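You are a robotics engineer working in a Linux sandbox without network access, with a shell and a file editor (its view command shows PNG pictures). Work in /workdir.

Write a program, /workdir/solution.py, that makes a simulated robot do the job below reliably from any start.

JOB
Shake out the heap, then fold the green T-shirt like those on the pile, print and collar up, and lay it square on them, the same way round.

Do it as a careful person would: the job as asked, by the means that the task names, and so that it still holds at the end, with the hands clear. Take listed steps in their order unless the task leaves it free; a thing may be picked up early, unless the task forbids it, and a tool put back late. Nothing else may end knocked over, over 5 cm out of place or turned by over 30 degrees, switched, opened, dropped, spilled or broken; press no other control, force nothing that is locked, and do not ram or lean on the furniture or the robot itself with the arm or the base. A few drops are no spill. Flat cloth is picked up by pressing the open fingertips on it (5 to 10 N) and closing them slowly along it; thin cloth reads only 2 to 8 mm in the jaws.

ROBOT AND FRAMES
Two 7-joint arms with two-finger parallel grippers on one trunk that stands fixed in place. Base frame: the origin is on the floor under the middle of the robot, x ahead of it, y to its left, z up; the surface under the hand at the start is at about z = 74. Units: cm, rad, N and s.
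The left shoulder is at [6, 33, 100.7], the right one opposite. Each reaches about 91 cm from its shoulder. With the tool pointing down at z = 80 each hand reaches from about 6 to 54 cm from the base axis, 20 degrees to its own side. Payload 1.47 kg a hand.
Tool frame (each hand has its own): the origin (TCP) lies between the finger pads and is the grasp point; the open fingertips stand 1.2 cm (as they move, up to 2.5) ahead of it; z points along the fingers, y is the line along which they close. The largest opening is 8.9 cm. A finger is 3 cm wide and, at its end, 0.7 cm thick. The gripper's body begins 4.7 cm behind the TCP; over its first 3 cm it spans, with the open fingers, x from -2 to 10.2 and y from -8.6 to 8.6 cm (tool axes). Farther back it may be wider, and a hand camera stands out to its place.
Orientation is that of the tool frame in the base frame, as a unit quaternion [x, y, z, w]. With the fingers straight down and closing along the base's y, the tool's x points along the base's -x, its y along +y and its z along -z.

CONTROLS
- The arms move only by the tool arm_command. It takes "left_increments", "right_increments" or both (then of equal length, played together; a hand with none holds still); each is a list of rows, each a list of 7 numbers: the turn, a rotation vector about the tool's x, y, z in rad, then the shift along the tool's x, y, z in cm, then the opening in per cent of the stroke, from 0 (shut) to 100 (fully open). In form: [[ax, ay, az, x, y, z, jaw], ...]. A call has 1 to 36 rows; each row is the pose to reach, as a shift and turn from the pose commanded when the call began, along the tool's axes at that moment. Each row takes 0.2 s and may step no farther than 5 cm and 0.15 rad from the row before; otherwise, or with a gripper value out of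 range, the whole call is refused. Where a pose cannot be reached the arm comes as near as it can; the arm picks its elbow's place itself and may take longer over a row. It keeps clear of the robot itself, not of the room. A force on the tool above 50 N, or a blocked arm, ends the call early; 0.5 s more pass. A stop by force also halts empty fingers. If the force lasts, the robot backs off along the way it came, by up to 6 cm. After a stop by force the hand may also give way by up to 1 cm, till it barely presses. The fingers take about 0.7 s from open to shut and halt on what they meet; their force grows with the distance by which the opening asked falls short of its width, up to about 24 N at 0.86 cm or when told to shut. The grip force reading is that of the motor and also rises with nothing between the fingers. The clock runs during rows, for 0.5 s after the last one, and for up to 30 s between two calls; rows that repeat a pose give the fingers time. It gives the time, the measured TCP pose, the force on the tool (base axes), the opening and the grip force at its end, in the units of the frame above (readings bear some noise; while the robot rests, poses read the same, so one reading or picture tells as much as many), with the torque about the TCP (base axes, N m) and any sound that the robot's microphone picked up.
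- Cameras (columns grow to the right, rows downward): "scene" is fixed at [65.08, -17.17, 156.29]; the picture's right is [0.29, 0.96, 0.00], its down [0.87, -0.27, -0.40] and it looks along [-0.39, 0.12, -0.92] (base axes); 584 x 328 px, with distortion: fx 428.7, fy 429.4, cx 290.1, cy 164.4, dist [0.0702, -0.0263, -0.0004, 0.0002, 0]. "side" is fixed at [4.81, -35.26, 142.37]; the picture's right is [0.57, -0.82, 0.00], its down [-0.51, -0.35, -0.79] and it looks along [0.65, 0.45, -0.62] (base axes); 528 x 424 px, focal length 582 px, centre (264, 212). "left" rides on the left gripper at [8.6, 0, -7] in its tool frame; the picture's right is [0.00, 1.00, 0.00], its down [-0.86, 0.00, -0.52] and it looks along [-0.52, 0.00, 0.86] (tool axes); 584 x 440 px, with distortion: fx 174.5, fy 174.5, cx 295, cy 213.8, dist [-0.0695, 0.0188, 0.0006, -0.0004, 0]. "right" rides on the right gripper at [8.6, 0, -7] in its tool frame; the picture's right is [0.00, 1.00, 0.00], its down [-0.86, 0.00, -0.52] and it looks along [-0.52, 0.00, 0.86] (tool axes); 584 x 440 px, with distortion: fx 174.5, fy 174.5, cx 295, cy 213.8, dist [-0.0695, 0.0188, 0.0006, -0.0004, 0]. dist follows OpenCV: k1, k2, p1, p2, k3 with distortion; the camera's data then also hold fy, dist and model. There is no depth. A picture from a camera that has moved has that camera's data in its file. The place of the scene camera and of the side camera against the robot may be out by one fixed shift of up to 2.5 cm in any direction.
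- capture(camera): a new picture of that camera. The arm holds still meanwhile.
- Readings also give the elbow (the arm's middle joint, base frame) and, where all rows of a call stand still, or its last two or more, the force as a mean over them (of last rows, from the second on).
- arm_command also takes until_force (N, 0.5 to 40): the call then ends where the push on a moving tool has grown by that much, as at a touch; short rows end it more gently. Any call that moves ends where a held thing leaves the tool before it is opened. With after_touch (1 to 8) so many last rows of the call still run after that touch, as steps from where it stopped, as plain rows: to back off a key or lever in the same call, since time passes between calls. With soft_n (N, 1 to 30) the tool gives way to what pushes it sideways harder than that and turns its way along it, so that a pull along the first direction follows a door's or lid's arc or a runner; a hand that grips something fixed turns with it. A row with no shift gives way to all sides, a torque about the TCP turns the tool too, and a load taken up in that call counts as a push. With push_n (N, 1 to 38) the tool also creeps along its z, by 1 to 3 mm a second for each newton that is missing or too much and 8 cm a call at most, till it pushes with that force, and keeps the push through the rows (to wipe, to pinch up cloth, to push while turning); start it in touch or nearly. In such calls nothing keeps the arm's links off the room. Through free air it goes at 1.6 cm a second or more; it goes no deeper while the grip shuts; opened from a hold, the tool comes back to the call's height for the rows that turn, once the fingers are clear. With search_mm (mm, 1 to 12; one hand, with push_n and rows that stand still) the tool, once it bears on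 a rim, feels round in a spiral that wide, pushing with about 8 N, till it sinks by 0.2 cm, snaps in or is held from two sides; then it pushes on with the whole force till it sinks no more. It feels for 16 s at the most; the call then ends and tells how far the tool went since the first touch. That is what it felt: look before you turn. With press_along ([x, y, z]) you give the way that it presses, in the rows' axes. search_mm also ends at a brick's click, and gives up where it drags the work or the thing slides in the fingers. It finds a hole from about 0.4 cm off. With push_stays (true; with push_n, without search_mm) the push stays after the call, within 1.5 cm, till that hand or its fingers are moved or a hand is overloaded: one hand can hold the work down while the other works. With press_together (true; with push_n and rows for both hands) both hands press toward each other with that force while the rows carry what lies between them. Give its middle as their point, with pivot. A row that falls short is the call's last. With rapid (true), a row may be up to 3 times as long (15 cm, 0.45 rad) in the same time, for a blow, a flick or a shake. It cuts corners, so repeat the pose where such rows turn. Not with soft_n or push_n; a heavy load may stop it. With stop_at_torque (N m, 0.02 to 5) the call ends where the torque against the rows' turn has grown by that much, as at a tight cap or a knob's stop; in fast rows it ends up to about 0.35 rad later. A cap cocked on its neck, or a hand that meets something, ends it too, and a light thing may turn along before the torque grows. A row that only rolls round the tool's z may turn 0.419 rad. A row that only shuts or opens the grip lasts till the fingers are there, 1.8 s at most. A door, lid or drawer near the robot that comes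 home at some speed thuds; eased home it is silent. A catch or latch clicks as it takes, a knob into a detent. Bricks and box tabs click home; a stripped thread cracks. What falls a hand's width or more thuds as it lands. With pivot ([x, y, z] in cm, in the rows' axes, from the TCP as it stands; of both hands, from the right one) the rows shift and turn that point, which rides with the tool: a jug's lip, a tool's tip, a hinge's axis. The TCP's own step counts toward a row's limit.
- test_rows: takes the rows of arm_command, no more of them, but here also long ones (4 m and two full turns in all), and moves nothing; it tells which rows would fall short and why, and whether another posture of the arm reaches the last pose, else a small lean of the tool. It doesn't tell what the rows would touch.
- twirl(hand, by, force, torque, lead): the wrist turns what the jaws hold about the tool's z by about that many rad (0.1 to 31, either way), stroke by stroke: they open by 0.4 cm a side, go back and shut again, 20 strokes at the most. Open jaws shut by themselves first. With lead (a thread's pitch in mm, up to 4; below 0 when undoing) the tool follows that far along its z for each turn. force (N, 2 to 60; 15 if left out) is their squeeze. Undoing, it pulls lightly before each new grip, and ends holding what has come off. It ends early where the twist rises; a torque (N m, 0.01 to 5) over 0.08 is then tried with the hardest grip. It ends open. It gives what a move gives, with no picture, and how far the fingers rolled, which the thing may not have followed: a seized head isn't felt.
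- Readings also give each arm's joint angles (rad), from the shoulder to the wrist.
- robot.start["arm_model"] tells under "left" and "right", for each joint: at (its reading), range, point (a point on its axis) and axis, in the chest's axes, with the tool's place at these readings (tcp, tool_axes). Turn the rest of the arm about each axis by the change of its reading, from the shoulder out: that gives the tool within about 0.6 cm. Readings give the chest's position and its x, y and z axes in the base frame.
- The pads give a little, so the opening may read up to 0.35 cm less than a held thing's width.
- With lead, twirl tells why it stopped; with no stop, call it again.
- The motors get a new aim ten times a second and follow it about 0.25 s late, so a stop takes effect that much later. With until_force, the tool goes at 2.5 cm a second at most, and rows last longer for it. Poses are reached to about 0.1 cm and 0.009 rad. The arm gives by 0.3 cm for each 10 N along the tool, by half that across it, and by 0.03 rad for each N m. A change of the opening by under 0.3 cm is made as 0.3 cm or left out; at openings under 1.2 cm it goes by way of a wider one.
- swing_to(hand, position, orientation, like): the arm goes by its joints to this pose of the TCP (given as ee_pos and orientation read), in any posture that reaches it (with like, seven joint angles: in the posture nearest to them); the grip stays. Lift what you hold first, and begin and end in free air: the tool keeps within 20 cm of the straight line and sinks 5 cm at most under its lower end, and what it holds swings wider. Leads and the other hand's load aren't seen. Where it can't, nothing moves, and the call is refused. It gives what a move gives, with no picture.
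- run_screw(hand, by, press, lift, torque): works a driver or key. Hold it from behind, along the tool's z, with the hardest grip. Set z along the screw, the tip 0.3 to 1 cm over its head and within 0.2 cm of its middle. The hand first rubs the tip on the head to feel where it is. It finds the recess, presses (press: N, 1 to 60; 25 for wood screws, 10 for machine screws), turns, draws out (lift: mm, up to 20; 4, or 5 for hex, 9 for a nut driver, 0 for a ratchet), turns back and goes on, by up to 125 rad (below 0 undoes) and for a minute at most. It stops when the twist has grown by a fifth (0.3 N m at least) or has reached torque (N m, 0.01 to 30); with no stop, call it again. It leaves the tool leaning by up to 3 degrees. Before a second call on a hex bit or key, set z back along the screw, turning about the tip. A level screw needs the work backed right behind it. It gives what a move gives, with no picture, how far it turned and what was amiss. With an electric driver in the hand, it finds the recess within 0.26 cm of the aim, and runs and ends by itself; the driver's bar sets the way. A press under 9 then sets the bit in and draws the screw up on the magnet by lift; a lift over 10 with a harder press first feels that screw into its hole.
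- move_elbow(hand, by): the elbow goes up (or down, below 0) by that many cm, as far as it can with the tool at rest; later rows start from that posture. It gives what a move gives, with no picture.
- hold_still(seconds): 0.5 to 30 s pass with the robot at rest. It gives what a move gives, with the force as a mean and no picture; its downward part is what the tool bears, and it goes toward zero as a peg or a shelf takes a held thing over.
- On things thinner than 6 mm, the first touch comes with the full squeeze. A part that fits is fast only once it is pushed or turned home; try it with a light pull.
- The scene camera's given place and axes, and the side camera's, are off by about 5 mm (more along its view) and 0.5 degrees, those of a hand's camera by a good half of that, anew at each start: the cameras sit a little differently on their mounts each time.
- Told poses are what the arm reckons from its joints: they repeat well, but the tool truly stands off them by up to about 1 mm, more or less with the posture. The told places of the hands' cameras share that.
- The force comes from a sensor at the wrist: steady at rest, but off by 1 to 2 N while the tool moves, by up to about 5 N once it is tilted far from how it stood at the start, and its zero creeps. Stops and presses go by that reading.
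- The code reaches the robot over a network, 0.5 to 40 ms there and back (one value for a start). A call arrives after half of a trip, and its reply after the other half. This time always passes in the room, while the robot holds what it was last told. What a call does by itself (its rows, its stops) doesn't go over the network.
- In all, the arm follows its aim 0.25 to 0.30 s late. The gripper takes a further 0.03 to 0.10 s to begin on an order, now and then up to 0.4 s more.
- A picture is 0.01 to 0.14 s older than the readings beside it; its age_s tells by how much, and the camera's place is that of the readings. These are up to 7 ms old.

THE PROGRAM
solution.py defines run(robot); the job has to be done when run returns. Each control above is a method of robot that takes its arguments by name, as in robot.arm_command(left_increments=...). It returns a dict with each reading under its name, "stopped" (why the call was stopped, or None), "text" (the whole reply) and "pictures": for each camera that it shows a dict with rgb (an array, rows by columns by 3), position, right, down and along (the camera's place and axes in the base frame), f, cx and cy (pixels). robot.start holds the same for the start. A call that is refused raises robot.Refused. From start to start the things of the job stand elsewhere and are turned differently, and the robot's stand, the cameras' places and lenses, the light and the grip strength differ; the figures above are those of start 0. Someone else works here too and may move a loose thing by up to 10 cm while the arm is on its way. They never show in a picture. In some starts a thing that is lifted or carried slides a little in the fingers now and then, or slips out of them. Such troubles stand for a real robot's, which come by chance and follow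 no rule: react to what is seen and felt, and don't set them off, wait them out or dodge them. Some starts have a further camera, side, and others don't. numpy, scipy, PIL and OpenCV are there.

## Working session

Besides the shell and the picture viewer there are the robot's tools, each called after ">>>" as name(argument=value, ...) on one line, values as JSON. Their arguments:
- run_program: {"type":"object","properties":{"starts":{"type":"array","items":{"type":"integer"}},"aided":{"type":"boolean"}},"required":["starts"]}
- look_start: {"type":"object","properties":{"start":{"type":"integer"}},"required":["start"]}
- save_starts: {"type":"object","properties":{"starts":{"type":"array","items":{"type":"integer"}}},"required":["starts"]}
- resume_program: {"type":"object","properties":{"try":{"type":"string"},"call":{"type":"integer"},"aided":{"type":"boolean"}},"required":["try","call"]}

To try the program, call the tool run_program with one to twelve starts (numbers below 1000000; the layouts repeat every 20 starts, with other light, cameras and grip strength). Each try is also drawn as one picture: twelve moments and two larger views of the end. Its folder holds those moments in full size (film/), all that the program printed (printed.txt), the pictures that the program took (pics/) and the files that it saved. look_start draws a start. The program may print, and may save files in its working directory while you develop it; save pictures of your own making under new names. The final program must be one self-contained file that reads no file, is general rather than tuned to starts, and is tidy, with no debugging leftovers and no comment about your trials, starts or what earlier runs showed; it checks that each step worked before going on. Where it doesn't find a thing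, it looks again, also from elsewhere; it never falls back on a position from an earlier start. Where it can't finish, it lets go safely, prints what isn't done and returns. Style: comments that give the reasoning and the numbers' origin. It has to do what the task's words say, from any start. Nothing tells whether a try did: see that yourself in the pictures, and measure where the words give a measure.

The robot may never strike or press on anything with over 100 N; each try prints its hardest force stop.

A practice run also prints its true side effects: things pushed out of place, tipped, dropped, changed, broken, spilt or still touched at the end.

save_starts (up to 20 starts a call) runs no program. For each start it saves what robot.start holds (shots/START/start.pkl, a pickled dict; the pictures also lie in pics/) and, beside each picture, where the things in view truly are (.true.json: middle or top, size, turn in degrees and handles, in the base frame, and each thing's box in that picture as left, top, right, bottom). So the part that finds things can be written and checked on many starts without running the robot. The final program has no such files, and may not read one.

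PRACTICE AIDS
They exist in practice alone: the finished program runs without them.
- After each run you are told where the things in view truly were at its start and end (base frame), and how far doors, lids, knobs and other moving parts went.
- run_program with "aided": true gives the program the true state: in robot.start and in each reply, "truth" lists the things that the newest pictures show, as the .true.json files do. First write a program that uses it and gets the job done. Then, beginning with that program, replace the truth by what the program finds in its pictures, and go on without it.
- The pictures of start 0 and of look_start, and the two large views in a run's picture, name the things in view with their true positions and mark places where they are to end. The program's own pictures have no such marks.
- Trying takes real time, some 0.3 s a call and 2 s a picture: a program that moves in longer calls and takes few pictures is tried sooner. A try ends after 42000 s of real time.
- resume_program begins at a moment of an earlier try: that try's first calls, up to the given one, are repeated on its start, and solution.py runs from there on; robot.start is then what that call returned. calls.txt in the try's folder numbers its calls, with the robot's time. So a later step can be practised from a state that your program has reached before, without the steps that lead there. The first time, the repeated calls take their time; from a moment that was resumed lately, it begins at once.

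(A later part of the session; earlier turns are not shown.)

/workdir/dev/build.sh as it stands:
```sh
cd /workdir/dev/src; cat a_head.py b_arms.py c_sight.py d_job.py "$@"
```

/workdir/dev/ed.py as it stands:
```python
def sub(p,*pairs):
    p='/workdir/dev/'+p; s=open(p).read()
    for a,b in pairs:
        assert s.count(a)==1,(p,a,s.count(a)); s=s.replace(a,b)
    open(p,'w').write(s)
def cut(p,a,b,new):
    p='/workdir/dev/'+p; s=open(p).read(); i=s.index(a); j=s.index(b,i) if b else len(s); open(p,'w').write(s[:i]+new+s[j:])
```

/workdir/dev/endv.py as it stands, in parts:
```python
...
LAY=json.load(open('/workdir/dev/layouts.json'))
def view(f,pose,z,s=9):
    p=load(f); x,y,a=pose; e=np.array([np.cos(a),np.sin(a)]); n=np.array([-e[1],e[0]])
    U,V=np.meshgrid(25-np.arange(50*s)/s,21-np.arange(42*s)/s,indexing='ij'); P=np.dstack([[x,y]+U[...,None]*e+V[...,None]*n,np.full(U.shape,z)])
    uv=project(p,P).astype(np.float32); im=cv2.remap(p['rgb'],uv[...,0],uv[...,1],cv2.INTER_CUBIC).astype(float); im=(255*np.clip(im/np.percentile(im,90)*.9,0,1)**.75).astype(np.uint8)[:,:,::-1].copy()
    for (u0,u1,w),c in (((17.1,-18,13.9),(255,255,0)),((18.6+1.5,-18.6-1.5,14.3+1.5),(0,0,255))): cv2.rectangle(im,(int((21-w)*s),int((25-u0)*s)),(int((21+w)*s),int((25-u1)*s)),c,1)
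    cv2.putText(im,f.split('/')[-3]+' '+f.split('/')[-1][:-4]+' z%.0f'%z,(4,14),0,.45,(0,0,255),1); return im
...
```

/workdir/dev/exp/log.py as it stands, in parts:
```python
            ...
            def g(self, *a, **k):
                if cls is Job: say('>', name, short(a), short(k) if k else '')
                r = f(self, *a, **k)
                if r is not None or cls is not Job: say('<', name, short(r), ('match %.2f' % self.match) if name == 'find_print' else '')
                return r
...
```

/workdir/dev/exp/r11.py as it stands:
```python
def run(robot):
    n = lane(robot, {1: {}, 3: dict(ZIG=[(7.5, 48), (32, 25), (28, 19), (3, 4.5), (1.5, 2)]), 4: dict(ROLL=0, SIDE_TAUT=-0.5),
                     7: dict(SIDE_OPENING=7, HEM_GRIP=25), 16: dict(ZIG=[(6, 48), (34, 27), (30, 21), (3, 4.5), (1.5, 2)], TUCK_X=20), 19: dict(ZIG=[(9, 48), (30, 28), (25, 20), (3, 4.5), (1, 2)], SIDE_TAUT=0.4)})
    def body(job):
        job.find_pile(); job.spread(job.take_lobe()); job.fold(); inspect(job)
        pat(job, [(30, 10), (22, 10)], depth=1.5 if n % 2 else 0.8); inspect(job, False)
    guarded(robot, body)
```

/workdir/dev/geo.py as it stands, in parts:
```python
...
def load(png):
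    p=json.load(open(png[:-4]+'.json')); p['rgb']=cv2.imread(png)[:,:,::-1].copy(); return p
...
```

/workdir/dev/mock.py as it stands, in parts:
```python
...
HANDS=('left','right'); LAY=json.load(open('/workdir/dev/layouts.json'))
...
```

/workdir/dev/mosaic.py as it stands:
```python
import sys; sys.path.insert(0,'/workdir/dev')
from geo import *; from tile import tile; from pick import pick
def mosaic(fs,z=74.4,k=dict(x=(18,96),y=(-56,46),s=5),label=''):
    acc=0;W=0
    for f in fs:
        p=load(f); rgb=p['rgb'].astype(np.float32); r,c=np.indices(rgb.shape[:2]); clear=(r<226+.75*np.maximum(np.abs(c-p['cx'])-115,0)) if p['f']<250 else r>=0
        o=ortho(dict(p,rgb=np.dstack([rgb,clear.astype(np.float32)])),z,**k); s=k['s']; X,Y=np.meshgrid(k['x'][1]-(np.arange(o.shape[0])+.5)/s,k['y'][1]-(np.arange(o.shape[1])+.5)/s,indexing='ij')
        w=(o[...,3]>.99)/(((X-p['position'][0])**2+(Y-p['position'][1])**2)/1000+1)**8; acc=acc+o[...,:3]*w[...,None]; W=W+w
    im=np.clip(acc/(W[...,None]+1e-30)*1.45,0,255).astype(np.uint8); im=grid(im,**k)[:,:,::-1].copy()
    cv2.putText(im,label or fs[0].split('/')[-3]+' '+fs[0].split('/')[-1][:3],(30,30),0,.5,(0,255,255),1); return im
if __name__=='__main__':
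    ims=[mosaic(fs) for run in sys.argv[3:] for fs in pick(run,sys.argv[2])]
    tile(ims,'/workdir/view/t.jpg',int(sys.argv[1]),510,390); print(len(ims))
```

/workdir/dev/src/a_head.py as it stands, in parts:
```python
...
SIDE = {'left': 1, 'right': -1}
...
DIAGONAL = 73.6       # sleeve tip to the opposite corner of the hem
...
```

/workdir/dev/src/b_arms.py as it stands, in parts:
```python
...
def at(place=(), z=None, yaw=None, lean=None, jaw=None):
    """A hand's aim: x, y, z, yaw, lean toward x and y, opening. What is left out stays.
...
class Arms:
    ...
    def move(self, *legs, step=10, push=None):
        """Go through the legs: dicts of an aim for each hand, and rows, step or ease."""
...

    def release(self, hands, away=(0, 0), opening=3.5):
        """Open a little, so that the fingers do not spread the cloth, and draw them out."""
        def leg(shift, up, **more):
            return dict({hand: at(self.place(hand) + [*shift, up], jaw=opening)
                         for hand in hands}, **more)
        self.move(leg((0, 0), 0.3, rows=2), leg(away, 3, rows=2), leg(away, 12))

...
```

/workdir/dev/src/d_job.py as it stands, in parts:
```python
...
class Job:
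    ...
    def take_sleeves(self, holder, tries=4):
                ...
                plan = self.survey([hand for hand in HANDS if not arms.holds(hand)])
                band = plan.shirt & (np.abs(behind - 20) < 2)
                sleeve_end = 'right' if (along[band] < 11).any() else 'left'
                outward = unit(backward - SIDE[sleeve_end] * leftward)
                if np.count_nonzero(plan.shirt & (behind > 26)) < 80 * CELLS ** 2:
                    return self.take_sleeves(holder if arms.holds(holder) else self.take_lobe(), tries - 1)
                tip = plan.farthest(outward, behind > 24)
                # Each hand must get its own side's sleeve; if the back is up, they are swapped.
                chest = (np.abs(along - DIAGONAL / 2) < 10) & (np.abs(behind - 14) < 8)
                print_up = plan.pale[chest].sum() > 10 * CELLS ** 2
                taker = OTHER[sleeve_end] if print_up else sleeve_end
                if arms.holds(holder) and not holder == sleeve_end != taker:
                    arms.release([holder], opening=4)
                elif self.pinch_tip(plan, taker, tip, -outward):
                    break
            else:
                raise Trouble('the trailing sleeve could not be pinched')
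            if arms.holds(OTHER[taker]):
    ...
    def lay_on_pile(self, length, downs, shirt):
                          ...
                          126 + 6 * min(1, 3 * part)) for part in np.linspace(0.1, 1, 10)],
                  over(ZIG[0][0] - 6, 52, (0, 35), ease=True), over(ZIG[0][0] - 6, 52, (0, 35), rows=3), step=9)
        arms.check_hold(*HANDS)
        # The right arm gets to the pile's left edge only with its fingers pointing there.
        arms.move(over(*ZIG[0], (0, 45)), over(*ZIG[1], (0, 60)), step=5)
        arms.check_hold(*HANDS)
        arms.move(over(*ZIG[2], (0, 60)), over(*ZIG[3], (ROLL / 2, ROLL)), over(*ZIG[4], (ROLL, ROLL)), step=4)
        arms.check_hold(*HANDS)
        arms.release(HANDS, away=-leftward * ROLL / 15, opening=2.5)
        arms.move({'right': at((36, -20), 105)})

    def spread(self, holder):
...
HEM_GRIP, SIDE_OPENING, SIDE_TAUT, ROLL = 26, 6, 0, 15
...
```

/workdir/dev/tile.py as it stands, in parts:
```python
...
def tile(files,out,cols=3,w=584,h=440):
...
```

```bash
cd /workdir/dev; cat mock.py | head -230
```

```text
"""Rehearsal robot around cloth.py"""
import numpy as np, cv2, pickle, json, os, time
from scipy.spatial.transform import Rotation as Rot, Slerp
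from cloth import Cloth
import render, geo
from arm import Arm, spheres
HANDS=('left','right'); LAY=json.load(open('/workdir/dev/layouts.json'))
tipd=lambda w:float(np.interp(w,[0,2,3,4,5,6,7,8.9],[2.47,2.56,2.54,2.47,2.35,2.15,1.9,1.24]))
class Hand: pass
class Mock:
    class Refused(Exception): pass
    def __init__(s,n,out,aided=True,init=None,pics=True,**kw):
        s.st=st=pickle.load(open('/workdir/shots/%d/start.pkl'%(n%20),'rb')); s.rs=np.random.RandomState(n); s.aided=aided; s.out=out; s.pics=pics; os.makedirs(out,exist_ok=True)
        s.c=c=Cloth(**kw); x,y,yaw=LAY[str(n%20)]; c.pile=(x,y,np.radians(yaw+90)); c.set_boxes(); s.t=0.; s.H={}; s.film=[]; s.warn=[]; s.calls=0; s.kine=False; s.slip=0.
        for h in HANDS:
            a=s.H[h]=Hand(); a.p=np.array(st[h+'_ee_pos'],float); a.R=Rot.from_quat(st[h+'_orientation']); a.aim=(a.p.copy(),a.R); a.f=(a.p.copy(),a.R); a.w=a.wa=8.88
            a.arm=Arm(h); a.arm.q=np.array(st[h+'_joint angles']); a.ids=None; a.pinch=None; a.layers=0; a.P=a.arm.fk(a.arm.q)[2]
        s.cast=s.rs.uniform(.85,1.15,3)*s.rs.uniform(.8,1.2); s.rays={}
        (init or (lambda m:m.heap(n)))(s)
        s.start=dict(s.reading(),arm_model=st['arm_model'],pictures={k:s.picture(k) for k in st['pictures']})
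    def heap(s,n):
        f='/workdir/dev/heaps/%d.npy'%(n%12); c=s.c
        if not os.path.exists(f):
            rs=np.random.RandomState(n%12); pile=c.pile; c.pile=None; c.set_boxes(); c.flat((85,-15),np.pi,rs.rand()<.5); i=rs.randint(c.n); ids=np.where(np.linalg.norm(c.UV-c.UV[i],axis=1)<1.7)[0]; p0=c.x[ids]; m=p0.mean(0)
            for k in range(400):
                t=k*.02; g=np.array([54,-10,150.]); u=min(t/2,1); p=m+(g-m)*u*u*(3-2*u)
                if t>3.5: p=g+[5*np.sin(3*(t-3.5)+n)*min(t-3.5,1),5*np.sin(4.1*(t-3.5)),-min((t-3.5)*22,68)]
                c.step((ids,p0-m+p) if t<7 else None)
            os.makedirs(os.path.dirname(f),exist_ok=True); np.save(f,c.X); c.pile=pile; c.set_boxes()
        X=np.load(f); a=s.rs.uniform(0,7); X[:,:2]=(X[:,:2]-X[:,:2].mean(0))@np.array([[np.cos(a),np.sin(a)],[-np.sin(a),np.cos(a)]])+[4,-10]; c.X[:]=X; c.V[:]=0
        c.X[:,1]-=max(0,c.x[:,1].max()-(c.pile[1]-18))
    def note(s,*a):
        m=' '.join(map(str,a)); s.warn.append('t%.1f '%s.t+m); print('   !! t%.1f'%s.t,m,flush=True)
    def floor(s,p):
        x,y,a=s.c.pile; d=p[:2]-[x,y]; u=d@[np.cos(a),np.sin(a)]; v=d@[-np.sin(a),np.cos(a)]
        return 77.5 if abs(u)<17.8 and abs(v)<13.9 else 74.
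    def contact(s,a):
        M=a.R.as_matrix(); T=[a.p+M@[x,y*(a.w/2+.3),tipd(a.w)] for x in(-1.5,1.5) for y in(-1,1)]
        return min(t[2]-s.floor(t) for t in T)
    def tick(s):
        ids=[];tg=[]; c=s.c
        for h,a in s.H.items():
            k=.155; lerp=lambda A,B:(A[0]+(B[0]-A[0])*k,A[1]*Rot.from_rotvec((A[1].inv()*B[1]).as_rotvec()*k))
            a.f=lerp(a.f,a.aim); a.p,a.R=lerp((a.p,a.R),a.f); w0=a.w; a.w=max(a.w+np.clip(a.wa-a.w,-.25,.25),a.layers*.12 if a.wa<.3 else 0)
            if getattr(a,'push',False):
                dz=-np.clip(s.contact(a)-.15,-.1,.06); a.p=a.p+[0,0,dz]; a.f=(a.f[0]+[0,0,dz],a.f[1]); a.off+=dz; a.aim=(a.aim[0]+[0,0,dz],a.aim[1])
            if s.kine: a.layers=4*(a.wa<.3); continue
            if a.ids is not None and a.w>w0+1e-6 and a.w>a.layers*.12+.6: a.ids=a.pinch=None; a.layers=0; c.still=0
            if a.ids is None and a.w<w0-1e-6 and a.wa<w0:
                L=a.R.inv().apply(c.x-a.p); T=tipd(w0); low=s.contact(a)<.6
                if low:
                    z=a.R.as_matrix()[:,2]; e=np.cross(a.R.as_matrix()[:,1],[0,0,1.]); e/=np.linalg.norm(e); tip=a.p+z*T; g=np.cross([0,0,1.],e); g*=np.sign(g@a.R.as_matrix()[:,1])
                    d=c.x-tip; u,v=d@e,d@g; m=(np.abs(u)<1.6)&(np.abs(v)<w0/2+.5)&(d[:,2]<4)
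                    if (m&(np.abs(v)>w0/2-2.2)).sum()>=2: a.ids=np.where(m)[0]; a.pinch=(u[m],v[m],d[m,2],w0/2+.5,e,g,c.x[m,2]-np.array([s.floor(p) for p in c.x[m]])); a.mode='table'
                elif a.w<3.5 or ((np.abs(L[:,0])<1.6)&(np.abs(np.abs(L[:,1])-w0/2)<.4)&(L[:,2]<T)&(L[:,2]>-2)).any() or a.w<1:
                    m=(np.abs(L[:,0])<1.7)&(np.abs(L[:,1])<w0/2+.3)&(L[:,2]<T+.3)&(L[:,2]>-3)
                    if m.sum()>=1 and a.wa<w0: a.ids=np.where(m)[0]; a.pinch=(L[m],w0/2+.3); a.mode='air'
                if a.ids is not None:
                    a.layers=max(1,len(a.ids)/(3.2 if a.mode=='air' else 5)); a.loc=None
                    U=c.UV[a.ids]; s.grips=getattr(s,'grips',[])+[(round(s.t,1),h,a.mode,len(U),U.mean(0).round(1).tolist(),float(np.ptp(U,axis=0).max().round(1)))]; print('   grip',s.grips[-1],flush=True)
            if a.ids is not None:
                if a.loc is None or a.w<w0-1e-6:
                    if a.mode=='table':
                        u,v,dz,W,e,g,hz=a.pinch; k=min(1,max(a.w,.9)/2/(W-.5)); tip=a.p+a.R.as_matrix()[:,2]*tipd(a.w); r=np.sqrt(1-k*k); hz=np.minimum(hz,1.5)
                        top=v[np.argmin(np.abs(v))]; one=(v.min()>-W+2.2)|(v.max()<W-2.2)
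                        rise=(W-np.abs(v))*r*.9
                        P=tip+u[:,None]*e+(v*k+np.sign(v)*np.minimum(np.abs(v),1)*hz*r*.6)[:,None]*g; P[:,2]+=dz+rise
                        a.loc=a.R.inv().apply(P-a.p)
                    else:
                        L,W=a.pinch; a.loc=L.copy(); k=max(a.w/2,.5); a.loc[:,1]=np.clip(L[:,1],-k,k) if np.ptp(L[:,1])>2*k+9 else (L[:,1]-L[:,1].mean())*min(1,2*k/(np.ptp(L[:,1])+1e-6))+np.clip(L[:,1].mean(),-k+.5,k-.5)
                ids.append(a.ids); tg.append(a.p+a.R.apply(a.loc))
        if not s.kine: c.step((np.concatenate(ids),np.vstack(tg)) if ids else None)
        s.t+=.02
    def check(s,poses):
        S={}; short=None
        for h,a in s.H.items():
            p,R=poses.get(h,a.aim)
            if h in poses:
                q,ep,er,P=a.arm.ik(p,R.as_matrix())
                if ep>.3 or er>.03: short='%s out of reach by %.1f cm %.2f rad at %s q %s'%(h,ep,er,p.round(0),q.round(1))
                a.arm.q=q; a.P=P
                if max(abs(q[4]),abs(q[6]))>2.8: s.near[h+' j5/j7 limit']=min(3.05-max(abs(q[4]),abs(q[6])),s.near.get(h+' j5/j7 limit',9))
                if q[5]<-1.4: s.near[h+' j6']=min(q[5],s.near.get(h+' j6',9))
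            X=S[h]=spheres(p,R.as_matrix(),a.P,a.w); B=X[2:]
            for name,gap in (('table',np.where(B[:,0]>19,B[:,2]-B[:,3]-74,9).min()),('wall',min((95.5-B[:,0]-B[:,3]).min(),(56-B[:,1]-B[:,3]).min())),
                ('bottles',(np.linalg.norm(X[:,:3]-np.clip(X[:,:3],[29.5,-79,74],[34.5,-54,91]),axis=1)-X[:,3]).min()),('glasses',(np.linalg.norm(X[:,:3]-np.clip(X[:,:3],[27,-79,74],[45,-54,82]),axis=1)-X[:,3]).min()),
                ('trunk',(np.linalg.norm(X[:12,:3]-np.clip(X[:12,:3],[-8,-8,60],[8,8,150]),axis=1)-X[:12,3]).min())):
                if gap<.5: s.near[h+' '+name]=min(gap,s.near.get(h+' '+name,9))
        D=np.linalg.norm(S['left'][:,None,:3]-S['right'][None,:,:3],axis=2)-S['left'][:,None,3]-S['right'][None,:,3]
        k='arms %d-%d'%np.unravel_index(D.argmin(),D.shape)
        if D.min()<1.5: s.near[k]=min(D.min(),s.near.get(k,9))
        return short
    def arm_command(s,left_increments=None,right_increments=None,rapid=False,push_n=None,until_force=None,**kw):
        rows={h:np.array(r,float) for h,r in (('left',left_increments),('right',right_increments)) if r is not None}; n=len(next(iter(rows.values()))); s.calls+=1; s.near={}; text=''
        if not 1<=n<=36 or any(len(r)!=n for r in rows.values()) or (rapid and push_n): raise s.Refused('rows')
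        T={}
        for h,r in rows.items():
            a=s.H[h]; p,R=a.aim; T[h]=[(p,R,a.wa)]+[(p+R.apply(x[3:6]),R*Rot.from_rotvec(x[:3]),x[6]*.0888) for x in r]; k=3 if rapid else 1; a.push=bool(push_n); a.off=0.
            for A,B in zip(T[h],T[h][1:]):
                rv=(A[1].inv()*B[1]).as_rotvec()
                if np.linalg.norm(A[0]-B[0])>5*k+1e-6 or np.linalg.norm(rv)>(.15*k if np.abs(rv[:2]).max()>1e-3 else max(.419,.15*k))+1e-6 or not 0<=B[2]<=8.8801: raise s.Refused('step')
        for i in range(n):
            short=s.check({h:t[i+1][:2] for h,t in T.items()})
            if short and not text: s.note(short); text='out of reach: row %d'%n
            for k in range(1,11):
                for h,t in T.items():
                    a=s.H[h]; A,B=t[i],t[i+1]; a.aim=(A[0]+(B[0]-A[0])*k/10+[0,0,a.off],A[1]*Rot.from_rotvec((A[1].inv()*B[1]).as_rotvec()*k/10)); a.wa=B[2]
                s.tick()
        for k in range(25): s.tick()
        for h in rows:
            a=s.H[h]; a.push=False
            if s.contact(a)<-.6: s.note(h,'digs in by %.1f'%-s.contact(a))
        for k in range(6): s.tick()
        for k,g in s.near.items(): s.note('near',k,'%.1f'%g)
        s.snap(); return dict(s.reading(),text=text)
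    def snap(s,label=''):
        if s.kine: return
        im=render.views(s.c,'%d t%.1f %s'%(s.calls,s.t,label))
        for a,col in zip(s.H.values(),((255,0,0),(0,0,255))): cv2.circle(im,(int((50-a.p[1])*5),int((100-a.p[0])*5)),4,col,1)
        cv2.imwrite('%s/f%03d.jpg'%(s.out,s.calls),im)
    def swing_to(s,hand,position,orientation,like=None):
        a=s.H[hand]; a.aim=a.f=(np.array(position,float),Rot.from_quat(orientation)); a.p,a.R=a.aim; a.arm.q=np.array(like,float); a.arm.q,ep,er,a.P=a.arm.ik(a.p,a.R.as_matrix(),n=100); s.calls+=1; return s.hold_still(2)
    def hold_still(s,seconds):
        for k in range(int(seconds/.02)): s.tick()
        return s.reading()
    def truth(s):
        c=s.c; x=c.x; px,py,a=c.pile
        return [dict(name='green t-shirt',centre=x.mean(0).round(1).tolist(),own_corners=[x[c.near(*u)].round(1).tolist() for u in((-23.6,64),(23.6,64),(35.6,20.3),(-35.6,20.3))],neck=((x[c.near(0,1.8,1)]+x[c.near(0,7.5,0)]+x[c.near(7.3,0)]*.5+x[c.near(-7.3,0)]*.5)/3).round(1).tolist(),lies_open=0,top_z=float(x[:,2].max())),
                dict(name='folded green t-shirt',centre=[px,py,76.9],size=[28.6,37.2,2],yaw=np.degrees(a)-90)]
    def reading(s):
        r=dict(t=round(s.t,2),stopped=None,text='',pictures={})
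        for h,a in s.H.items():
            r.update({h+'_ee_pos':a.aim[0].round(2).tolist(),h+'_orientation':a.aim[1].as_quat().round(4).tolist(),h+'_ft_force':[0,0,0],h+'_grip_width':round(a.w,2),h+'_grip_force':24. if a.wa<.3 else 0.,h+'_joint angles':a.arm.q.round(2).tolist(),h+'_elbow':a.P[3].tolist()})
        if s.aided: r['truth']=s.truth()
        return r
    def picture(s,cam):
        p={k:v for k,v in s.st['pictures'][cam].items() if k!='rgb'}; h,w=s.st['pictures'][cam]['rgb'].shape[:2]
        if cam in HANDS:
            a=s.H[cam]; p.update(position=a.p+a.R.apply([8.6,0,-7]),right=a.R.apply([0,1,0]),down=a.R.apply([-.857,0,-.515]),along=a.R.apply([-.515,0,.857]))
        if not s.pics: p['rgb']=np.zeros((h,w,3),np.uint8); return p
        import scenery; p['rgb']=scenery.shoot(s,cam,p,w,h); return p
    def capture(s,camera):
        if camera not in s.st['pictures']: raise s.Refused('camera')
        s.calls+=1; r=dict(stopped=None,text='',pictures={camera:s.picture(camera)}); p=r['pictures'][camera]
        if s.pics:
            f='%s/%03d_%s'%(s.out,s.calls,camera); geo.save(f+'.png',p['rgb']); json.dump({k:np.asarray(v).tolist() for k,v in p.items() if k!='rgb'},open(f+'.json','w'))
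        if s.aided: r['truth']=s.truth()
        return r
    def score(s):
        """extent of the shirt in the pile's frame"""
        c=s.c; x,y,a=c.pile; d=c.x[:,:2]-[x,y]; u=d@[np.cos(a),np.sin(a)]; v=d@[-np.sin(a),np.cos(a)]; k=c.near(0,1.8,1)
        return 'u %.1f..%.1f v %.1f..%.1f neck (%.1f %.1f) z %.1f..%.1f cross %d'%(u.min(),u.max(),v.min(),v.max(),u[k],v[k],c.x[:,2].min(),c.x[:,2].max(),c.crossed())
```

```bash
cd /workdir/dev; python3 - <<'E'
from ed import sub,cut
sub('src/d_job.py',("""                chest = (np.abs(along - DIAGONAL / 2) < 10) & (np.abs(behind - 14) < 8)
""","""                chest = (np.abs(along - 36 - 5 * SIDE[sleeve_end]) < 12) & (np.abs(behind - 13) < 8)
"""),
("""        arms.release(HANDS, away=-leftward * ROLL / 15, opening=2.5)
        arms.move({'right': at((36, -20), 105)})
""","""        arms.release(HANDS, away=-leftward * ROLL / 15, opening=2.5, height=5)
        arms.move({'left': at(z=100, lean=(0, 0)), 'right': at((36, -20), 105)})
"""))
sub('src/b_arms.py',("def release(self, hands, away=(0, 0), opening=3.5):","def release(self, hands, away=(0, 0), opening=3.5, height=12):"),("leg(away, 12))","leg(away, height))"))
E
python3 kin.py "(3,19,4,2,16)" 2>&1 | cut -c1-260; for r in 0 2 17 15; do echo $r; grep -E "^> |T\[" /workdir/runs/010_start$r/log.txt | sed -E 's/.* ([0-9.]+ [0-9.]+)\]$/\1/' | cut -c1-24 | uniq | tr '\n' '|' ; echo; done; python3 mosaic.py 3 '> pinch .*|< take_middle' 010_start0 >/dev/null; grep -h "green t-shirt" -m2 /workdir/shots/0/pics/*scene*.true.json | head; python3 -c "
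import json,glob
for t in json.load(open(glob.glob('/workdir/shots/0/pics/*scene*.true.json')[0])): 
    if 'shirt' in str(t): print(t)
"
```

```text
3 [ 53.6  26.8 -11. ] 2:right j5/j7 limit 0.2 | 3:arms 8-12 1.0 | 4:arms 8-12 1.4 | 6:arms 8-12 -0.4 | 6:arms 7-13 -0.2 | 6:arms 7-14 0.1 | 9:arms 13-8 1.5 | 10:arms 13-8 1.4 | 10:arms 12-8 0.3
19 [ 52.9  27.7 -12. ] 2:right j5/j7 limit 0.2 | 3:arms 8-12 1.0 | 4:arms 8-12 1.4 | 6:arms 8-12 -0.4 | 6:arms 7-13 -0.2 | 6:arms 7-14 0.1 | 8:arms 11-5 1.4 | 9:arms 13-8 1.5 | 10:arms 13-8 1.4 | 10:arms 12-8 0.2
4 [ 47.5  26.4 -11. ] 2:right j5/j7 limit 0.2 | 3:arms 8-12 1.0 | 4:arms 8-12 1.4 | 6:arms 8-12 -0.4 | 6:arms 7-13 -0.2 | 6:arms 7-14 0.1 | 9:right trunk 0.4
2 [51.8 29.1 -7. ] 2:right j5/j7 limit 0.2 | 6:arms 8-12 0.1 | 6:arms 8-13 0.4 | 6:arms 7-13 0.3 | 6:arms 7-14 0.6 | 10:arms 12-8 1.2
16 [55.5 24.8 12. ] 1:right j5/j7 limit 0.2 | 2:right j5/j7 limit 0.2 | 3:arms 8-12 1.0 | 4:arms 8-12 1.4 | 6:arms 8-12 -0.4 | 6:arms 7-13 -0.2 | 6:arms 7-14 0.1
0
> find_pile [] |> take_lobe [] |> pinch [Plan {left:[[59|0.11 88.3|> spread [left] |> take_sleeves [left] |> lay_diagonal [left] |> take_lowest [left] |0.11 103.2|0.06 166.5|0.13 123.9|0.54 82.4|0.56 82.1|0.56 82.2|> pinch [Plan {right:[[4|0.56 82.2|> lay_by_sleeves [] |0.12 129.8|0.60 80.0|0.61 78.0|> take_hem [] |> pinch [Plan {left:[[42|0.60 78.0|> shake_and_spread [41.2|0.11 144.3|0.11 148.9|0.11 142.8|0.44 110.5|0.75 79.6|0.78 79.6|> fold [] |> take_middle [] |> pinch [Plan {left:[[71|0.76 79.4|> fold_hem_under [41.6] |0.12 114.8|0.50 78.5|0.51 78.4|> take_side [] |> pinch [Plan {left:[[40|0.48 77.8|> lay_on_pile [36.3 {lef|0.08 125.0|0.07 132.5|0.20 105.0|0.26 83.6|0.27 83.4|
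2
> find_pile [] |> take_lobe [] |> pinch [Plan {left:[[47|0.12 88.2|> spread [left] |> take_sleeves [left] |> lay_diagonal [left] |> take_lowest [left] |0.10 102.7|0.07 166.6|0.13 125.0|0.17 125.0|> take_lowest [right] |0.07 166.0|0.11 125.4|0.53 85.3|0.52 83.1|0.53 79.2|> pinch [Plan {right:[[4|0.53 79.2|> lay_diagonal [right] |> take_lowest [right] |0.41 103.5|0.10 165.8|0.10 165.9|0.09 165.9|0.09 165.8|0.10 165.8|0.09 165.9|0.15 122.3|0.61 83.6|0.61 79.7|> pinch [Plan {left:[[37|0.61 79.8|> lay_by_sleeves [] |0.17 129.9|0.58 80.1|0.60 78.3|> take_hem [] |> pinch [Plan {left:[[41|0.57 78.1|> shake_and_spread [43.2|0.12 144.0|0.11 148.5|0.11 142.7|0.40 110.5|0.73 78.7|0.74 78.3|> fold [] |> take_middle [] |> pinch [Plan {left:[[66|0.70 78.1|> fold_hem_under [41.7] |0.14 114.7|0.49 77.9|0.50 77.9|> take_side [] |> pinch [Plan {left:[[41|0.48 77.7|> lay_on_pile [35.9 {lef|0.11 125.1|0.09 131.7|0.21 104.7|0.25 83.8|0.25 83.7|
17
> find_pile [] |> take_lobe [] |> pinch [Plan {left:[[47|0.11 88.3|> spread [left] |> take_sleeves [left] |> lay_diagonal [left] |> take_lowest [left] |0.11 103.1|0.07 166.6|0.06 166.6|0.07 166.6|0.16 121.5|0.19 121.1|> take_lowest [right] |0.08 164.7|0.07 164.6|0.14 125.4|0.55 86.8|0.56 79.6|0.57 79.6|> pinch [Plan {right:[[4|0.57 79.6|> lay_diagonal [right] |> take_lowest [right] |0.48 103.3|0.07 166.5|0.08 166.4|0.09 166.4|0.13 121.6|0.16 121.2|> take_lowest [left] |0.09 148.6|0.09 165.2|0.10 165.2|0.09 165.2|0.14 125.1|0.60 83.6|0.64 82.4|0.64 82.5|0.65 79.2|> pinch [Plan {left:[[37|0.65 79.3|> lay_diagonal [left] |> take_lowest [left] |0.55 104.0|0.08 166.9|0.07 166.9|0.08 166.9|0.07 166.9|0.08 166.9|0.14 122.3|0.57 83.6|0.58 83.4|> pinch [Plan {right:[[4|0.58 83.4|0.59 83.4|> lay_by_sleeves [] |0.15 130.4|0.63 80.4|0.64 78.2|> take_hem [] |>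 pinch [Plan {left:[[38|0.63 78.1|> shake_and_spread [43.8|0.10 144.2|0.10 148.9|0.09 142.6|0.44 110.0|0.79 78.5|0.82 77.6|> fold [] |> take_middle [] |> pinch [Plan {left:[[63|0.80 77.6|> fold_hem_under [42.7] |0.14 114.8|0.49 78.6|0.50 78.6|> take_side [] |> pinch [Plan {left:[[40|0.47 78.4|> lay_on_pile [34.9 {lef|0.09 125.0|0.07 132.1|0.20 105.1|0.25 83.5|0.26 83.3|
15
> find_pile [] |> take_lobe [] |> pinch [Plan {left:[[59|0.12 88.2|> spread [left] |> take_sleeves [left] |> lay_diagonal [left] |> take_lowest [left] |0.10 103.5|0.07 166.7|0.06 166.7|0.13 122.4|0.54 82.8|0.55 82.6|> pinch [Plan {right:[[4|0.55 82.6|> lay_by_sleeves [] |0.12 129.7|0.63 80.1|0.65 78.1|> take_hem [] |> pinch [Plan {left:[[41|0.63 78.1|> shake_and_spread [44.0|0.10 143.9|0.11 148.8|0.10 142.3|0.78 80.2|0.79 80.2|> fold [] |> take_middle [] |> pinch [Plan {left:[[69|0.73 80.1|> fold_hem_under [41.6] |0.12 115.0|0.49 78.2|0.49 78.1|> take_side [] |> pinch [Plan {left:[[39|0.49 78.1|> lay_on_pile [35.4 {lef|0.09 125.3|0.09 131.4|0.24 104.5|0.28 85.4|0.28 85.3|
{"time_s": 0.0, "things": [{"name": "green t-shirt", "centre": [54.6, -7.7, 78.4], "corners": [[43.7, -0.6, 75.0], [48.3, -15.3, 80.1], [63.7, -14.8, 74.3], [61.2, 6.8, 74.7]], "top_z": 88.4, "own_corners": [[64.0, -6.9, 74.4], [53.6, -9.6, 74.2], [62.7, 4.8, 75.2], [61.5, -13.7, 74.1]], "lies_open": 0.12, "neck": [43.7, -4.6, 74.5], "box": [268, 215, 406, 329]}, {"name": "folded green t-shirt", "centre": [51.6, 26.1, 76.9], "size": [28.6, 37.2, 2.0], "yaw": -82.0, "tilt": 0, "foot_top_z": [76.0, 77.9], "box": [374, 114, 589, 318]}, {"name": "folded green t-shirt", "centre": [53.0, 27.5, 74.9], "size": [28.6, 37.2, 2.0], "yaw": -84.0, "tilt": 0, "foot_top_z": [73.6, 76.2], "box": [415, 234, 589, 321]}, {"name": "green capped bottle",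 "centre": [32.0, -56.6, 82.8], "size": [4.9, 4.9, 16.4], "yaw": -90.0, "tilt": 0, "foot_top_z": [74.6, 91.0], "box": [-8, 211, 56, 257]}, {"name": "tasting glass", "centre": [42.5, -56.6, 78.3], "size": [5.0, 4.8, 7.4], "yaw": -90.0, "tilt": 0, "foot_top_z": [74.6, 82.0], "box": [9, 277, 59, 309]}]}
```

```bash
cd /workdir/dev; cat exp/log.py exp/r11.py > /tmp/extra.py; time python3 m2.py s1 3 u "exec(open('/tmp/extra.py').read()); guarded(m,lambda job:(job.find_pile(), job.fold(), inspect(job), pat(job,[(30,10),(22,10)],depth=1.5), inspect(job,False)))" "kw=dict(ell=1.8)" 2>&1 | tail -30; tail -30 /tmp/m/s1/log.txt | cut -c1-200
```

```text
FAILED Trouble('the spread shirt does not show its print')
sim 4 real 2
u -25.3..42.5 v -86.1..-16.9 neck (39.5 -49.0) z 71.9..76.8 cross 0
sim 4 real 2
> find_pile [] 
  1 go 2 t1.0 dt1.0 real0 l[38.0 8.0 120.0] F[0 0 0] w8.88 r[38.0 -32.0 120.0] F[0 0 0] w8.88
  2 cap left
  3 cap right
< find_print F(70.1 23.6 -11.0) match 0.90
> fold [] 
> take_middle [] 
  4 go 1 t1.8 dt0.8 real0 l[38.0 8.0 120.0] F[0 0 0] w8.88 r[38.0 -32.0 120.0] F[0 0 0] w8.88
  5 cap left
  6 cap right
< find_print F(70.1 23.5 -11.1) match 0.90
< find_print None match 0.05
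Traceback (most recent call last):
  File "<string>", line 63, in guarded
  File "<string>", line 1, in <lambda>
  File "<string>", line 21, in g
  File "<string>", line 893, in fold
  File "<string>", line 21, in g
  File "<string>", line 781, in take_middle
Trouble: the spread shirt does not show its print

  7 go 5 t3.5 dt1.6 real0 l[38.0 8.0 132.0] F[0 0 0] w3.49 r[38.0 -32.0 132.0] F[0 0 0] w3.49
      T[[[21.7 -51.5 72.6] [21.7 -4.5 72.3] [64.5 7.4 74.1] [63.7 -62.9 74.4]] [81.8 -28.3 74.1] 0 76.8]
  10 go 1 t4.3 dt0.8 real0 l[38.0 8.0 120.0] F[0 0 0] w8.88 r[38.0 -32.0 120.0] F[0 0 0] w8.88
  11 cap left
  12 cap right
 T[[[21.7 -51.5 72.6] [21.7 -4.5 72.3] [64.5 7.4 74.1] [63.7 -62.9 74.4]] [81.8 -28.3 74.1] 0 76.8]
 T[[[21.7 -51.5 72.6] [21.7 -4.5 72.3] [64.5 7.4 74.1] [63.7 -62.9 74.4]] [81.8 -28.3 74.1] 0 76.8]
real	0m6.154s
user	0m6.066s
sys	0m0.276s
```

```bash
cd /workdir/dev; time python3 m2.py s1 3 t "exec(open('/tmp/extra.py').read()); guarded(m,lambda job:(job.find_pile(), job.fold(), inspect(job), pat(job,[(30,10),(22,10)],depth=1.5), inspect(job,False)))" "kw=dict(ell=1.8)" 2>&1 | tail -30; tail -30 /tmp/m/s1/log.txt | cut -c1-150
```

```text
   grip (5.1, 'left', 'table', 13, [20.8, 35.8], 5.5)
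   grip (5.1, 'right', 'table', 13, [-20.8, 35.8], 5.5)
   !! t18.2 near right j5/j7 limit 0.2
   !! t19.4 near arms 8-13 0.2
   !! t20.6 near arms 8-13 0.4
   grip (21.2, 'left', 'table', 39, [13.7, 36.3], 54.3)
   grip (21.2, 'right', 'table', 38, [13.6, 36.9], 6.9)
   !! t22.7 near arms 8-13 0.8
   !! t24.5 near arms 8-13 -0.9
   !! t24.5 near arms 8-12 -0.9
   !! t24.5 near arms 7-13 -0.8
   !! t24.5 near arms 6-14 0.3
   !! t28.1 near arms 4-4 1.2
   !! t33.3 near arms 13-8 1.2
   !! t35.0 near arms 13-8 0.3
end ok
sim 56 real 116
u -20.0..16.3 v -16.4..16.1 neck (15.5 0.2) z 75.4..82.9 cross 351
sim 56 real 116
  49 go 5 t36.6 dt1.6 real7 l[58.0 11.6 100.0] F[0 0 0] w2.49 r[36.0 -20.0 105.0] F[0 0 0] w2.49
      T[[[60.3 30.7 77.6] [60.4 18.0 77.6] [51.9 29.8 77.7] [48.0 28.2 77.7]] [67.0 24.0 78.8] 0 83.1]
  52 go 8 t38.8 dt2.2 real4 l[38.0 8.0 120.0] F[0 0 0] w8.88 r[38.0 -32.0 120.0] F[0 0 0] w8.88
  53 cap left
  54 cap right
  55 go 7 t40.8 dt2.0 real0 l[61.2 29.9 112.0] F[0 0 0] w8.88 r[45.0 -30.0 105.0] F[0 0 0] w8.88
  56 go 7 t42.8 dt2.0 real0 r[47.1 -4.5 87.0] F[0 0 0] w8.88
INSPECT
  57 cap right
  58 cap left
< find_print None match 0.67
 T[[[60.3 30.7 77.6] [60.4 18.0 77.6] [51.9 29.8 77.7] [47.9 28.2 77.7]] [67.0 24.0 78.7] 0 82.9]
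  60 go 7 t44.9 dt2.0 real0 r[45.0 -30.0 105.0] F[0 0 0] w8.88
  61 go 9 t47.3 dt2.4 real0 l[42.6 39.1 80.5] F[0 0 0] w6.98
  62 go 1 t48.1 dt0.8 real0 l[42.6 39.1 88.5] F[0 0 0] w6.98
 T[[[60.3 30.7 77.6] [60.4 18.0 77.6] [51.9 29.8 77.7] [47.9 28.2 77.7]] [67.0 24.0 78.7] 0 82.9]
  64 go 6 t49.9 dt1.8 real0 l[50.5 37.6 80.5] F[0 0 0] w6.98
  65 go 1 t50.7 dt0.8 real0 l[50.5 37.6 88.5] F[0 0 0] w6.98
 T[[[60.3 30.7 77.6] [60.4 18.0 77.6] [51.9 29.8 77.7] [47.9 28.2 77.7]] [67.0 24.0 78.7] 0 82.9]
  67 go 3 t52.0 dt1.2 real0 l[61.2 29.9 112.0] F[0 0 0] w6.98 r[45.0 -30.0 105.0] F[0 0 0] w8.88
  68 go 7 t54.0 dt2.0 real0 r[47.1 -4.5 87.0] F[0 0 0] w8.88
INSPECT
  69 cap right
  70 cap left
< find_print F(70.1 22.7 -8.5) match 0.89
RESULT [17.2 -1.6] 2.5
 T[[[60.3 30.7 77.6] [60.4 18.0 77.6] [51.9 29.8 77.7] [47.9 28.2 77.7]] [67.0 24.0 78.7] 0 82.9]
  72 go 7 t56.0 dt2.0 real0 r[45.0 -30.0 105.0] F[0 0 0] w8.88
 T[[[60.3 30.7 77.6] [60.4 18.0 77.6] [51.9 29.8 77.7] [47.9 28.2 77.7]] [67.0 24.0 78.7] 0 82.9]
 T[[[60.3 30.7 77.6] [60.4 18.0 77.6] [51.9 29.8 77.7] [47.9 28.2 77.7]] [67.0 24.0 78.7] 0 82.9]
real	1m59.142s
user	1m58.093s
sys	0m0.285s
```

```bash
cd /workdir; bash dev/build.sh ../exp/log.py ../exp/r11.py > solution.py; python3 -c "import ast;ast.parse(open('solution.py').read())"
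```

```text
(no output)
```

>>> run_program(starts=[1,3,4,7,16,19], aided=true)

```text
start 1: the program ran to its end; ended at 146 s after 169 calls; force stops 0; side effects: none; picture: runs/011_start1/film.png
truly, at the start (base frame, cm): green t-shirt middle [54.6, -7.7, 78.4], its own corners (two of the hem, then the upper outer ends) [[64.0, -6.9, 74.4], [53.6, -9.6, 74.2], [62.7, 4.8, 75.2], [61.5, -13.7, 74.1]], the middle of its top edge [43.7, -4.6, 74.5], 12% lying open; folded green t-shirt middle [44.9, 28.5, 76.9], turned -82.0 degrees; folded green t-shirt middle [46.3, 29.9, 74.9], turned -85.0 degrees; green capped bottle middle [32.0, -56.6, 82.8], turned -90.0 degrees
truly, at the end (base frame, cm): green t-shirt middle [42.8, 27.5, 79.0], its own corners (two of the hem, then the upper outer ends) [[54.7, 30.9, 78.1], [54.8, 25.2, 79.2], [49.2, 34.4, 78.9], [46.3, 23.1, 78.4]], the middle of its top edge [61.3, 30.1, 78.1], 29% lying open; folded green t-shirt middle [44.9, 28.5, 76.9], turned -82.0 degrees; folded green t-shirt middle [46.3, 29.9, 74.9], turned -85.0 degrees; green capped bottle middle [32.0, -56.6, 82.8], turned -90.0 degrees; tasting glass middle [42.5, -56.6, 78.3], turned -90.0 degrees; yellow capped bottle middle [32.0, -65.0, 82.8], turned -90.0 degrees; tasting glass middle [42.5, -65.0, 78.3], turned -90.0 degrees
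end ok
sim 146 real 3878

start 3: the program ran to its end; ended at 148 s after 169 calls; force stops 0; side effects: none; picture: runs/011_start3/film.png
truly, at the start (base frame, cm): green t-shirt middle [53.0, -3.2, 78.4], its own corners (two of the hem, then the upper outer ends) [[43.6, -4.0, 74.4], [54.0, -1.4, 74.2], [45.0, -15.8, 75.2], [46.1, 2.7, 74.1]], the middle of its top edge [63.9, -6.4, 74.5], 12% lying open; folded green t-shirt middle [53.6, 26.8, 76.9], turned -101.0 degrees; green capped bottle middle [32.0, -56.6, 82.8], turned -90.0 degrees; folded green t-shirt middle [55.1, 27.0, 74.9], turned -103.0 degrees; tasting glass middle [42.5, -56.6, 78.3], turned -90.0 degrees
truly, at the end (base frame, cm): green t-shirt middle [51.8, 26.1, 79.0], its own corners (two of the hem, then the upper outer ends) [[64.9, 26.8, 78.1], [58.6, 13.3, 79.1], [59.3, 28.5, 79.5], [55.4, 21.3, 78.0]], the middle of its top edge [70.3, 22.4, 78.1], 30% lying open; folded green t-shirt middle [53.6, 26.8, 76.9], turned -101.0 degrees; green capped bottle middle [32.0, -56.6, 82.8], turned -90.0 degrees; folded green t-shirt middle [55.1, 27.0, 74.9], turned -103.0 degrees; tasting glass middle [42.5, -56.6, 78.3], turned -90.0 degrees; yellow capped bottle middle [32.0, -65.0, 82.8], turned -90.0 degrees; tasting glass middle [42.5, -65.0, 78.3], turned -90.0 degrees
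end ok
sim 148 real 3915

start 4: the program ran to its end; ended at 138 s after 165 calls; force stops 0; side effects: none; picture: runs/011_start4/film.png
truly, at the start (base frame, cm): green t-shirt middle [54.6, -7.7, 78.4], its own corners (two of the hem, then the upper outer ends) [[64.0, -6.9, 74.4], [53.6, -9.6, 74.2], [62.7, 4.8, 75.2], [61.5, -13.7, 74.1]], the middle of its top edge [43.7, -4.6, 74.5], 12% lying open; folded green t-shirt middle [47.5, 26.4, 76.9], turned -101.0 degrees; green capped bottle middle [32.0, -56.6, 82.8], turned -90.0 degrees; tasting glass middle [42.5, -56.6, 78.3], turned -90.0 degrees; folded green t-shirt middle [49.0, 26.6, 74.9], turned -103.0 degrees; yellow capped bottle middle [32.0, -65.0, 82.8], turned -90.0 degrees; tasting glass middle [42.5, -65.0, 78.3], turned -90.0 degrees
truly, at the end (base frame, cm): green t-shirt middle [44.3, 26.0, 79.1], its own corners (two of the hem, then the upper outer ends) [[59.7, 27.2, 78.1], [56.2, 18.3, 79.1], [51.6, 29.5, 80.2], [46.5, 21.0, 78.0]], the middle of its top edge [61.8, 23.4, 78.1], 28% lying open
FAILED Trouble('stopped in row 1 (left hand): the held thing left the tool; the commanded pose is now the measured one')
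sim 138 real 3607

start 7: the program ran to its end; ended at 157 s after 174 calls; force stops 0; side effects: none; picture: runs/011_start7/film.png
truly, at the start (base frame, cm): green t-shirt middle [53.0, -3.2, 78.4], its own corners (two of the hem, then the upper outer ends) [[43.6, -4.0, 74.4], [54.0, -1.4, 74.2], [45.0, -15.8, 75.2], [46.1, 2.7, 74.1]], the middle of its top edge [63.9, -6.4, 74.5], 12% lying open; folded green t-shirt middle [50.3, 31.0, 76.9], turned -91.0 degrees; folded green t-shirt middle [52.0, 31.2, 74.9], turned -94.0 degrees
truly, at the end (base frame, cm): green t-shirt middle [46.9, 30.8, 79.0], its own corners (two of the hem, then the upper outer ends) [[59.9, 32.8, 78.1], [58.0, 26.7, 78.0], [53.3, 35.0, 79.5], [48.8, 27.5, 78.0]], the middle of its top edge [65.0, 31.6, 78.1], 29% lying open; folded green t-shirt middle [50.3, 31.0, 76.9], turned -91.0 degrees; folded green t-shirt middle [52.0, 31.2, 74.9], turned -94.0 degrees; green capped bottle middle [32.0, -56.6, 82.8], turned -90.0 degrees; tasting glass middle [42.5, -56.6, 78.3], turned -90.0 degrees; yellow capped bottle middle [32.0, -65.0, 82.8], turned -90.0 degrees; tasting glass middle [42.5, -65.0, 78.3], turned -90.0 degrees
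end ok
sim 157 real 3937

start 16: the program ran to its end; ended at 139 s after 165 calls; force stops 0; side effects: none; picture: runs/011_start16/film.png
truly, at the start (base frame, cm): green t-shirt middle [54.6, -7.7, 78.4], its own corners (two of the hem, then the upper outer ends) [[64.0, -6.9, 74.4], [53.6, -9.6, 74.2], [62.7, 4.8, 75.2], [61.5, -13.7, 74.1]], the middle of its top edge [43.7, -4.6, 74.5], 12% lying open; tasting glass middle [42.5, -56.6, 78.3], turned -90.0 degrees; green capped bottle middle [32.0, -56.6, 82.8], turned -90.0 degrees; folded green t-shirt middle [55.5, 24.8, 76.9], turned -78.0 degrees; folded green t-shirt middle [56.8, 26.1, 74.9], turned -81.0 degrees; tasting glass middle [42.5, -65.0, 78.3], turned -90.0 degrees; yellow capped bottle middle [32.0, -65.0, 82.8], turned -90.0 degrees; tasting tray middle [44.5, -65.0, 75.1], turned -90.0 degrees
truly, at the end (base frame, cm): green t-shirt middle [53.5, 23.9, 79.0], its own corners (two of the hem, then the upper outer ends) [[66.2, 30.5, 78.1], [68.0, 20.2, 78.9], [59.1, 30.3, 78.8], [58.1, 20.6, 78.0]], the middle of its top edge [71.4, 27.5, 78.1], 29% lying open
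FAILED Trouble('stopped in row 1 (left hand): the held thing left the tool; the commanded pose is now the measured one')
sim 139 real 3630

start 19: the program ran to its end; ended at 146 s after 169 calls; force stops 0; side effects: none; picture: runs/011_start19/film.png
truly, at the start (base frame, cm): green t-shirt middle [53.0, -3.2, 78.4], its own corners (two of the hem, then the upper outer ends) [[43.6, -4.0, 74.4], [54.0, -1.4, 74.2], [45.0, -15.8, 75.2], [46.1, 2.7, 74.1]], the middle of its top edge [63.9, -6.4, 74.5], 12% lying open; green capped bottle middle [32.0, -56.6, 82.8], turned -90.0 degrees; folded green t-shirt middle [52.9, 27.7, 76.9], turned -102.0 degrees; tasting glass middle [42.5, -56.6, 78.3], turned -90.0 degrees; folded green t-shirt middle [54.5, 28.1, 74.9], turned -105.0 degrees
truly, at the end (base frame, cm): green t-shirt middle [50.4, 27.6, 78.9], its own corners (two of the hem, then the upper outer ends) [[65.8, 29.7, 78.1], [63.4, 19.0, 78.5], [56.9, 29.2, 79.5], [51.8, 25.6, 78.6]], the middle of its top edge [67.6, 23.3, 78.2], 30% lying open; folded green t-shirt middle [52.9, 27.7, 76.9], turned -102.0 degrees; folded green t-shirt middle [54.5, 28.1, 74.9], turned -105.0 degrees; green capped bottle middle [32.0, -56.6, 82.8], turned -90.0 degrees; tasting glass middle [42.5, -56.6, 78.3], turned -90.0 degrees; yellow capped bottle middle [32.0, -65.0, 82.8], turned -90.0 degrees; tasting glass middle [42.5, -65.0, 78.3], turned -90.0 degrees
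end ok
sim 146 real 3926
```

```bash
cd /workdir/dev; for r in 1 3 4 7 16 19; do echo == $r; grep -E "RESULT|!!|Trouble|< take_|< lay_d|> lay_on" ../runs/011_start$r/log.txt | cut -c1-170; done; cat > endv2.py <<'E'
"""end views at INSPECT: python3 dev/endv2.py RUN..."""
import sys; sys.path.insert(0,'/workdir/dev')
from endv import *; from pick import pick
ims=[]
for run in sys.argv[1:]:
    n=int(run.split('start')[1])%20; x,y,yaw=LAY[str(n)]; pose=(x,y,np.radians(yaw+90))
    L=open('/workdir/runs/%s/log.txt'%run).read().split('\n'); k={'left':0,'right':0}; g=lambda c:sorted(glob.glob('/workdir/runs/%s/pics/*_%s.png'%(run,c)))[1:]; got=[]; flag=0
    for l in L:
        if l=='INSPECT': flag=2
        m=re.match(r'  \d+ cap (\w+)',l)
        if m:
            c=m.group(1)
            if flag: got.append(g(c)[k[c]]); flag-=1
            k[c]+=1
    for r,l in zip(got[::2],got[1::2]):
        side=cv2.imread(r)[70:260,110:480]; side=cv2.resize(side,(378,194)); side=(255*np.clip(side/np.percentile(side,90)*.9,0,1)**.75).astype(np.uint8)
        ims.append(np.vstack([view(l,pose,79.5),side]))
tile(ims,'/workdir/view/t.jpg',min(5,len(ims)),378,644)
E
python3 endv2.py 011_start{1,3,4,7,16,19}
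```

```text
== 1
< take_lobe left 
< take_lowest 76.3 
< lay_diagonal [left {left:[68.1 32.2] right:[80.8 -40.0]}] 
< take_hem 42.9 
< take_middle 42.5 
< take_side [36.3 {left:10.2 right:34.2} F(32.8 -17.5 -180.4)] 
> lay_on_pile [36.3 {left:10.2 right:34.2} F(32.8 -17.5 -180.4)] 
== 3
< take_lobe left 
< take_lowest 71.3 
< lay_diagonal [left {left:[68.5 29.7] right:[80.4 -37.6]}] 
< take_hem 43.9 
< take_middle 43.3 
< take_side [36.6 {left:10.0 right:34.0} F(32.7 -17.4 -180.9)] 
> lay_on_pile [36.6 {left:10.0 right:34.0} F(32.7 -17.4 -180.9)] 
== 4
< take_lobe left 
< take_lowest 76.1 
< lay_diagonal [left {left:[68.1 32.1] right:[80.8 -39.9]}] 
< take_hem 43.2 
< take_middle 42.7 
< take_side [34.9 {left:9.2 right:33.2} F(33.9 -18.4 -178.3)] 
> lay_on_pile [34.9 {left:9.2 right:33.2} F(33.9 -18.4 -178.3)] 
     !! stopped in row 1 (left hand): the held thing left the tool; the commanded pose is now the measured one
    raise Trouble(self.last['stopped'] or 'a hand fell short of its aim')
<run_path>.Trouble: stopped in row 1 (left hand): the held thing left the tool; the commanded pose is now the measured one
== 7
< take_lobe left 
< take_lowest 72.4 
< lay_diagonal [left {left:[68.4 30.3] right:[80.5 -38.1]}] 
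< take_hem 44.9 
< take_middle 42.8 
< take_side [35.6 {left:10.9 right:33.9} F(32.6 -12.4 -178.6)] 
> lay_on_pile [35.6 {left:10.9 right:33.9} F(32.6 -12.4 -178.6)] 
== 16
< take_lobe left 
< take_lowest 75.4 
< lay_diagonal [left {left:[68.2 31.7] right:[80.8 -39.6]}] 
< take_hem 43.9 
< take_middle 41.5 
< take_side [35.7 {left:10.0 right:34.0} F(33.2 -18.2 -179.8)] 
> lay_on_pile [35.7 {left:10.0 right:34.0} F(33.2 -18.2 -179.8)] 
     !! stopped in row 1 (left hand): the held thing left the tool; the commanded pose is now the measured one
    raise Trouble(self.last['stopped'] or 'a hand fell short of its aim')
<run_path>.Trouble: stopped in row 1 (left hand): the held thing left the tool; the commanded pose is now the measured one
== 19
< take_lobe left 
< take_lowest 72.0 
< lay_diagonal [left {left:[68.5 30.0] right:[80.5 -37.9]}] 
< take_hem 44.4 
< take_middle 42.0 
< take_side [35.4 {left:9.7 right:33.7} F(33.4 -17.7 -179.6)] 
> lay_on_pile [35.4 {left:9.7 right:33.7} F(33.4 -17.7 -179.6)] 
```

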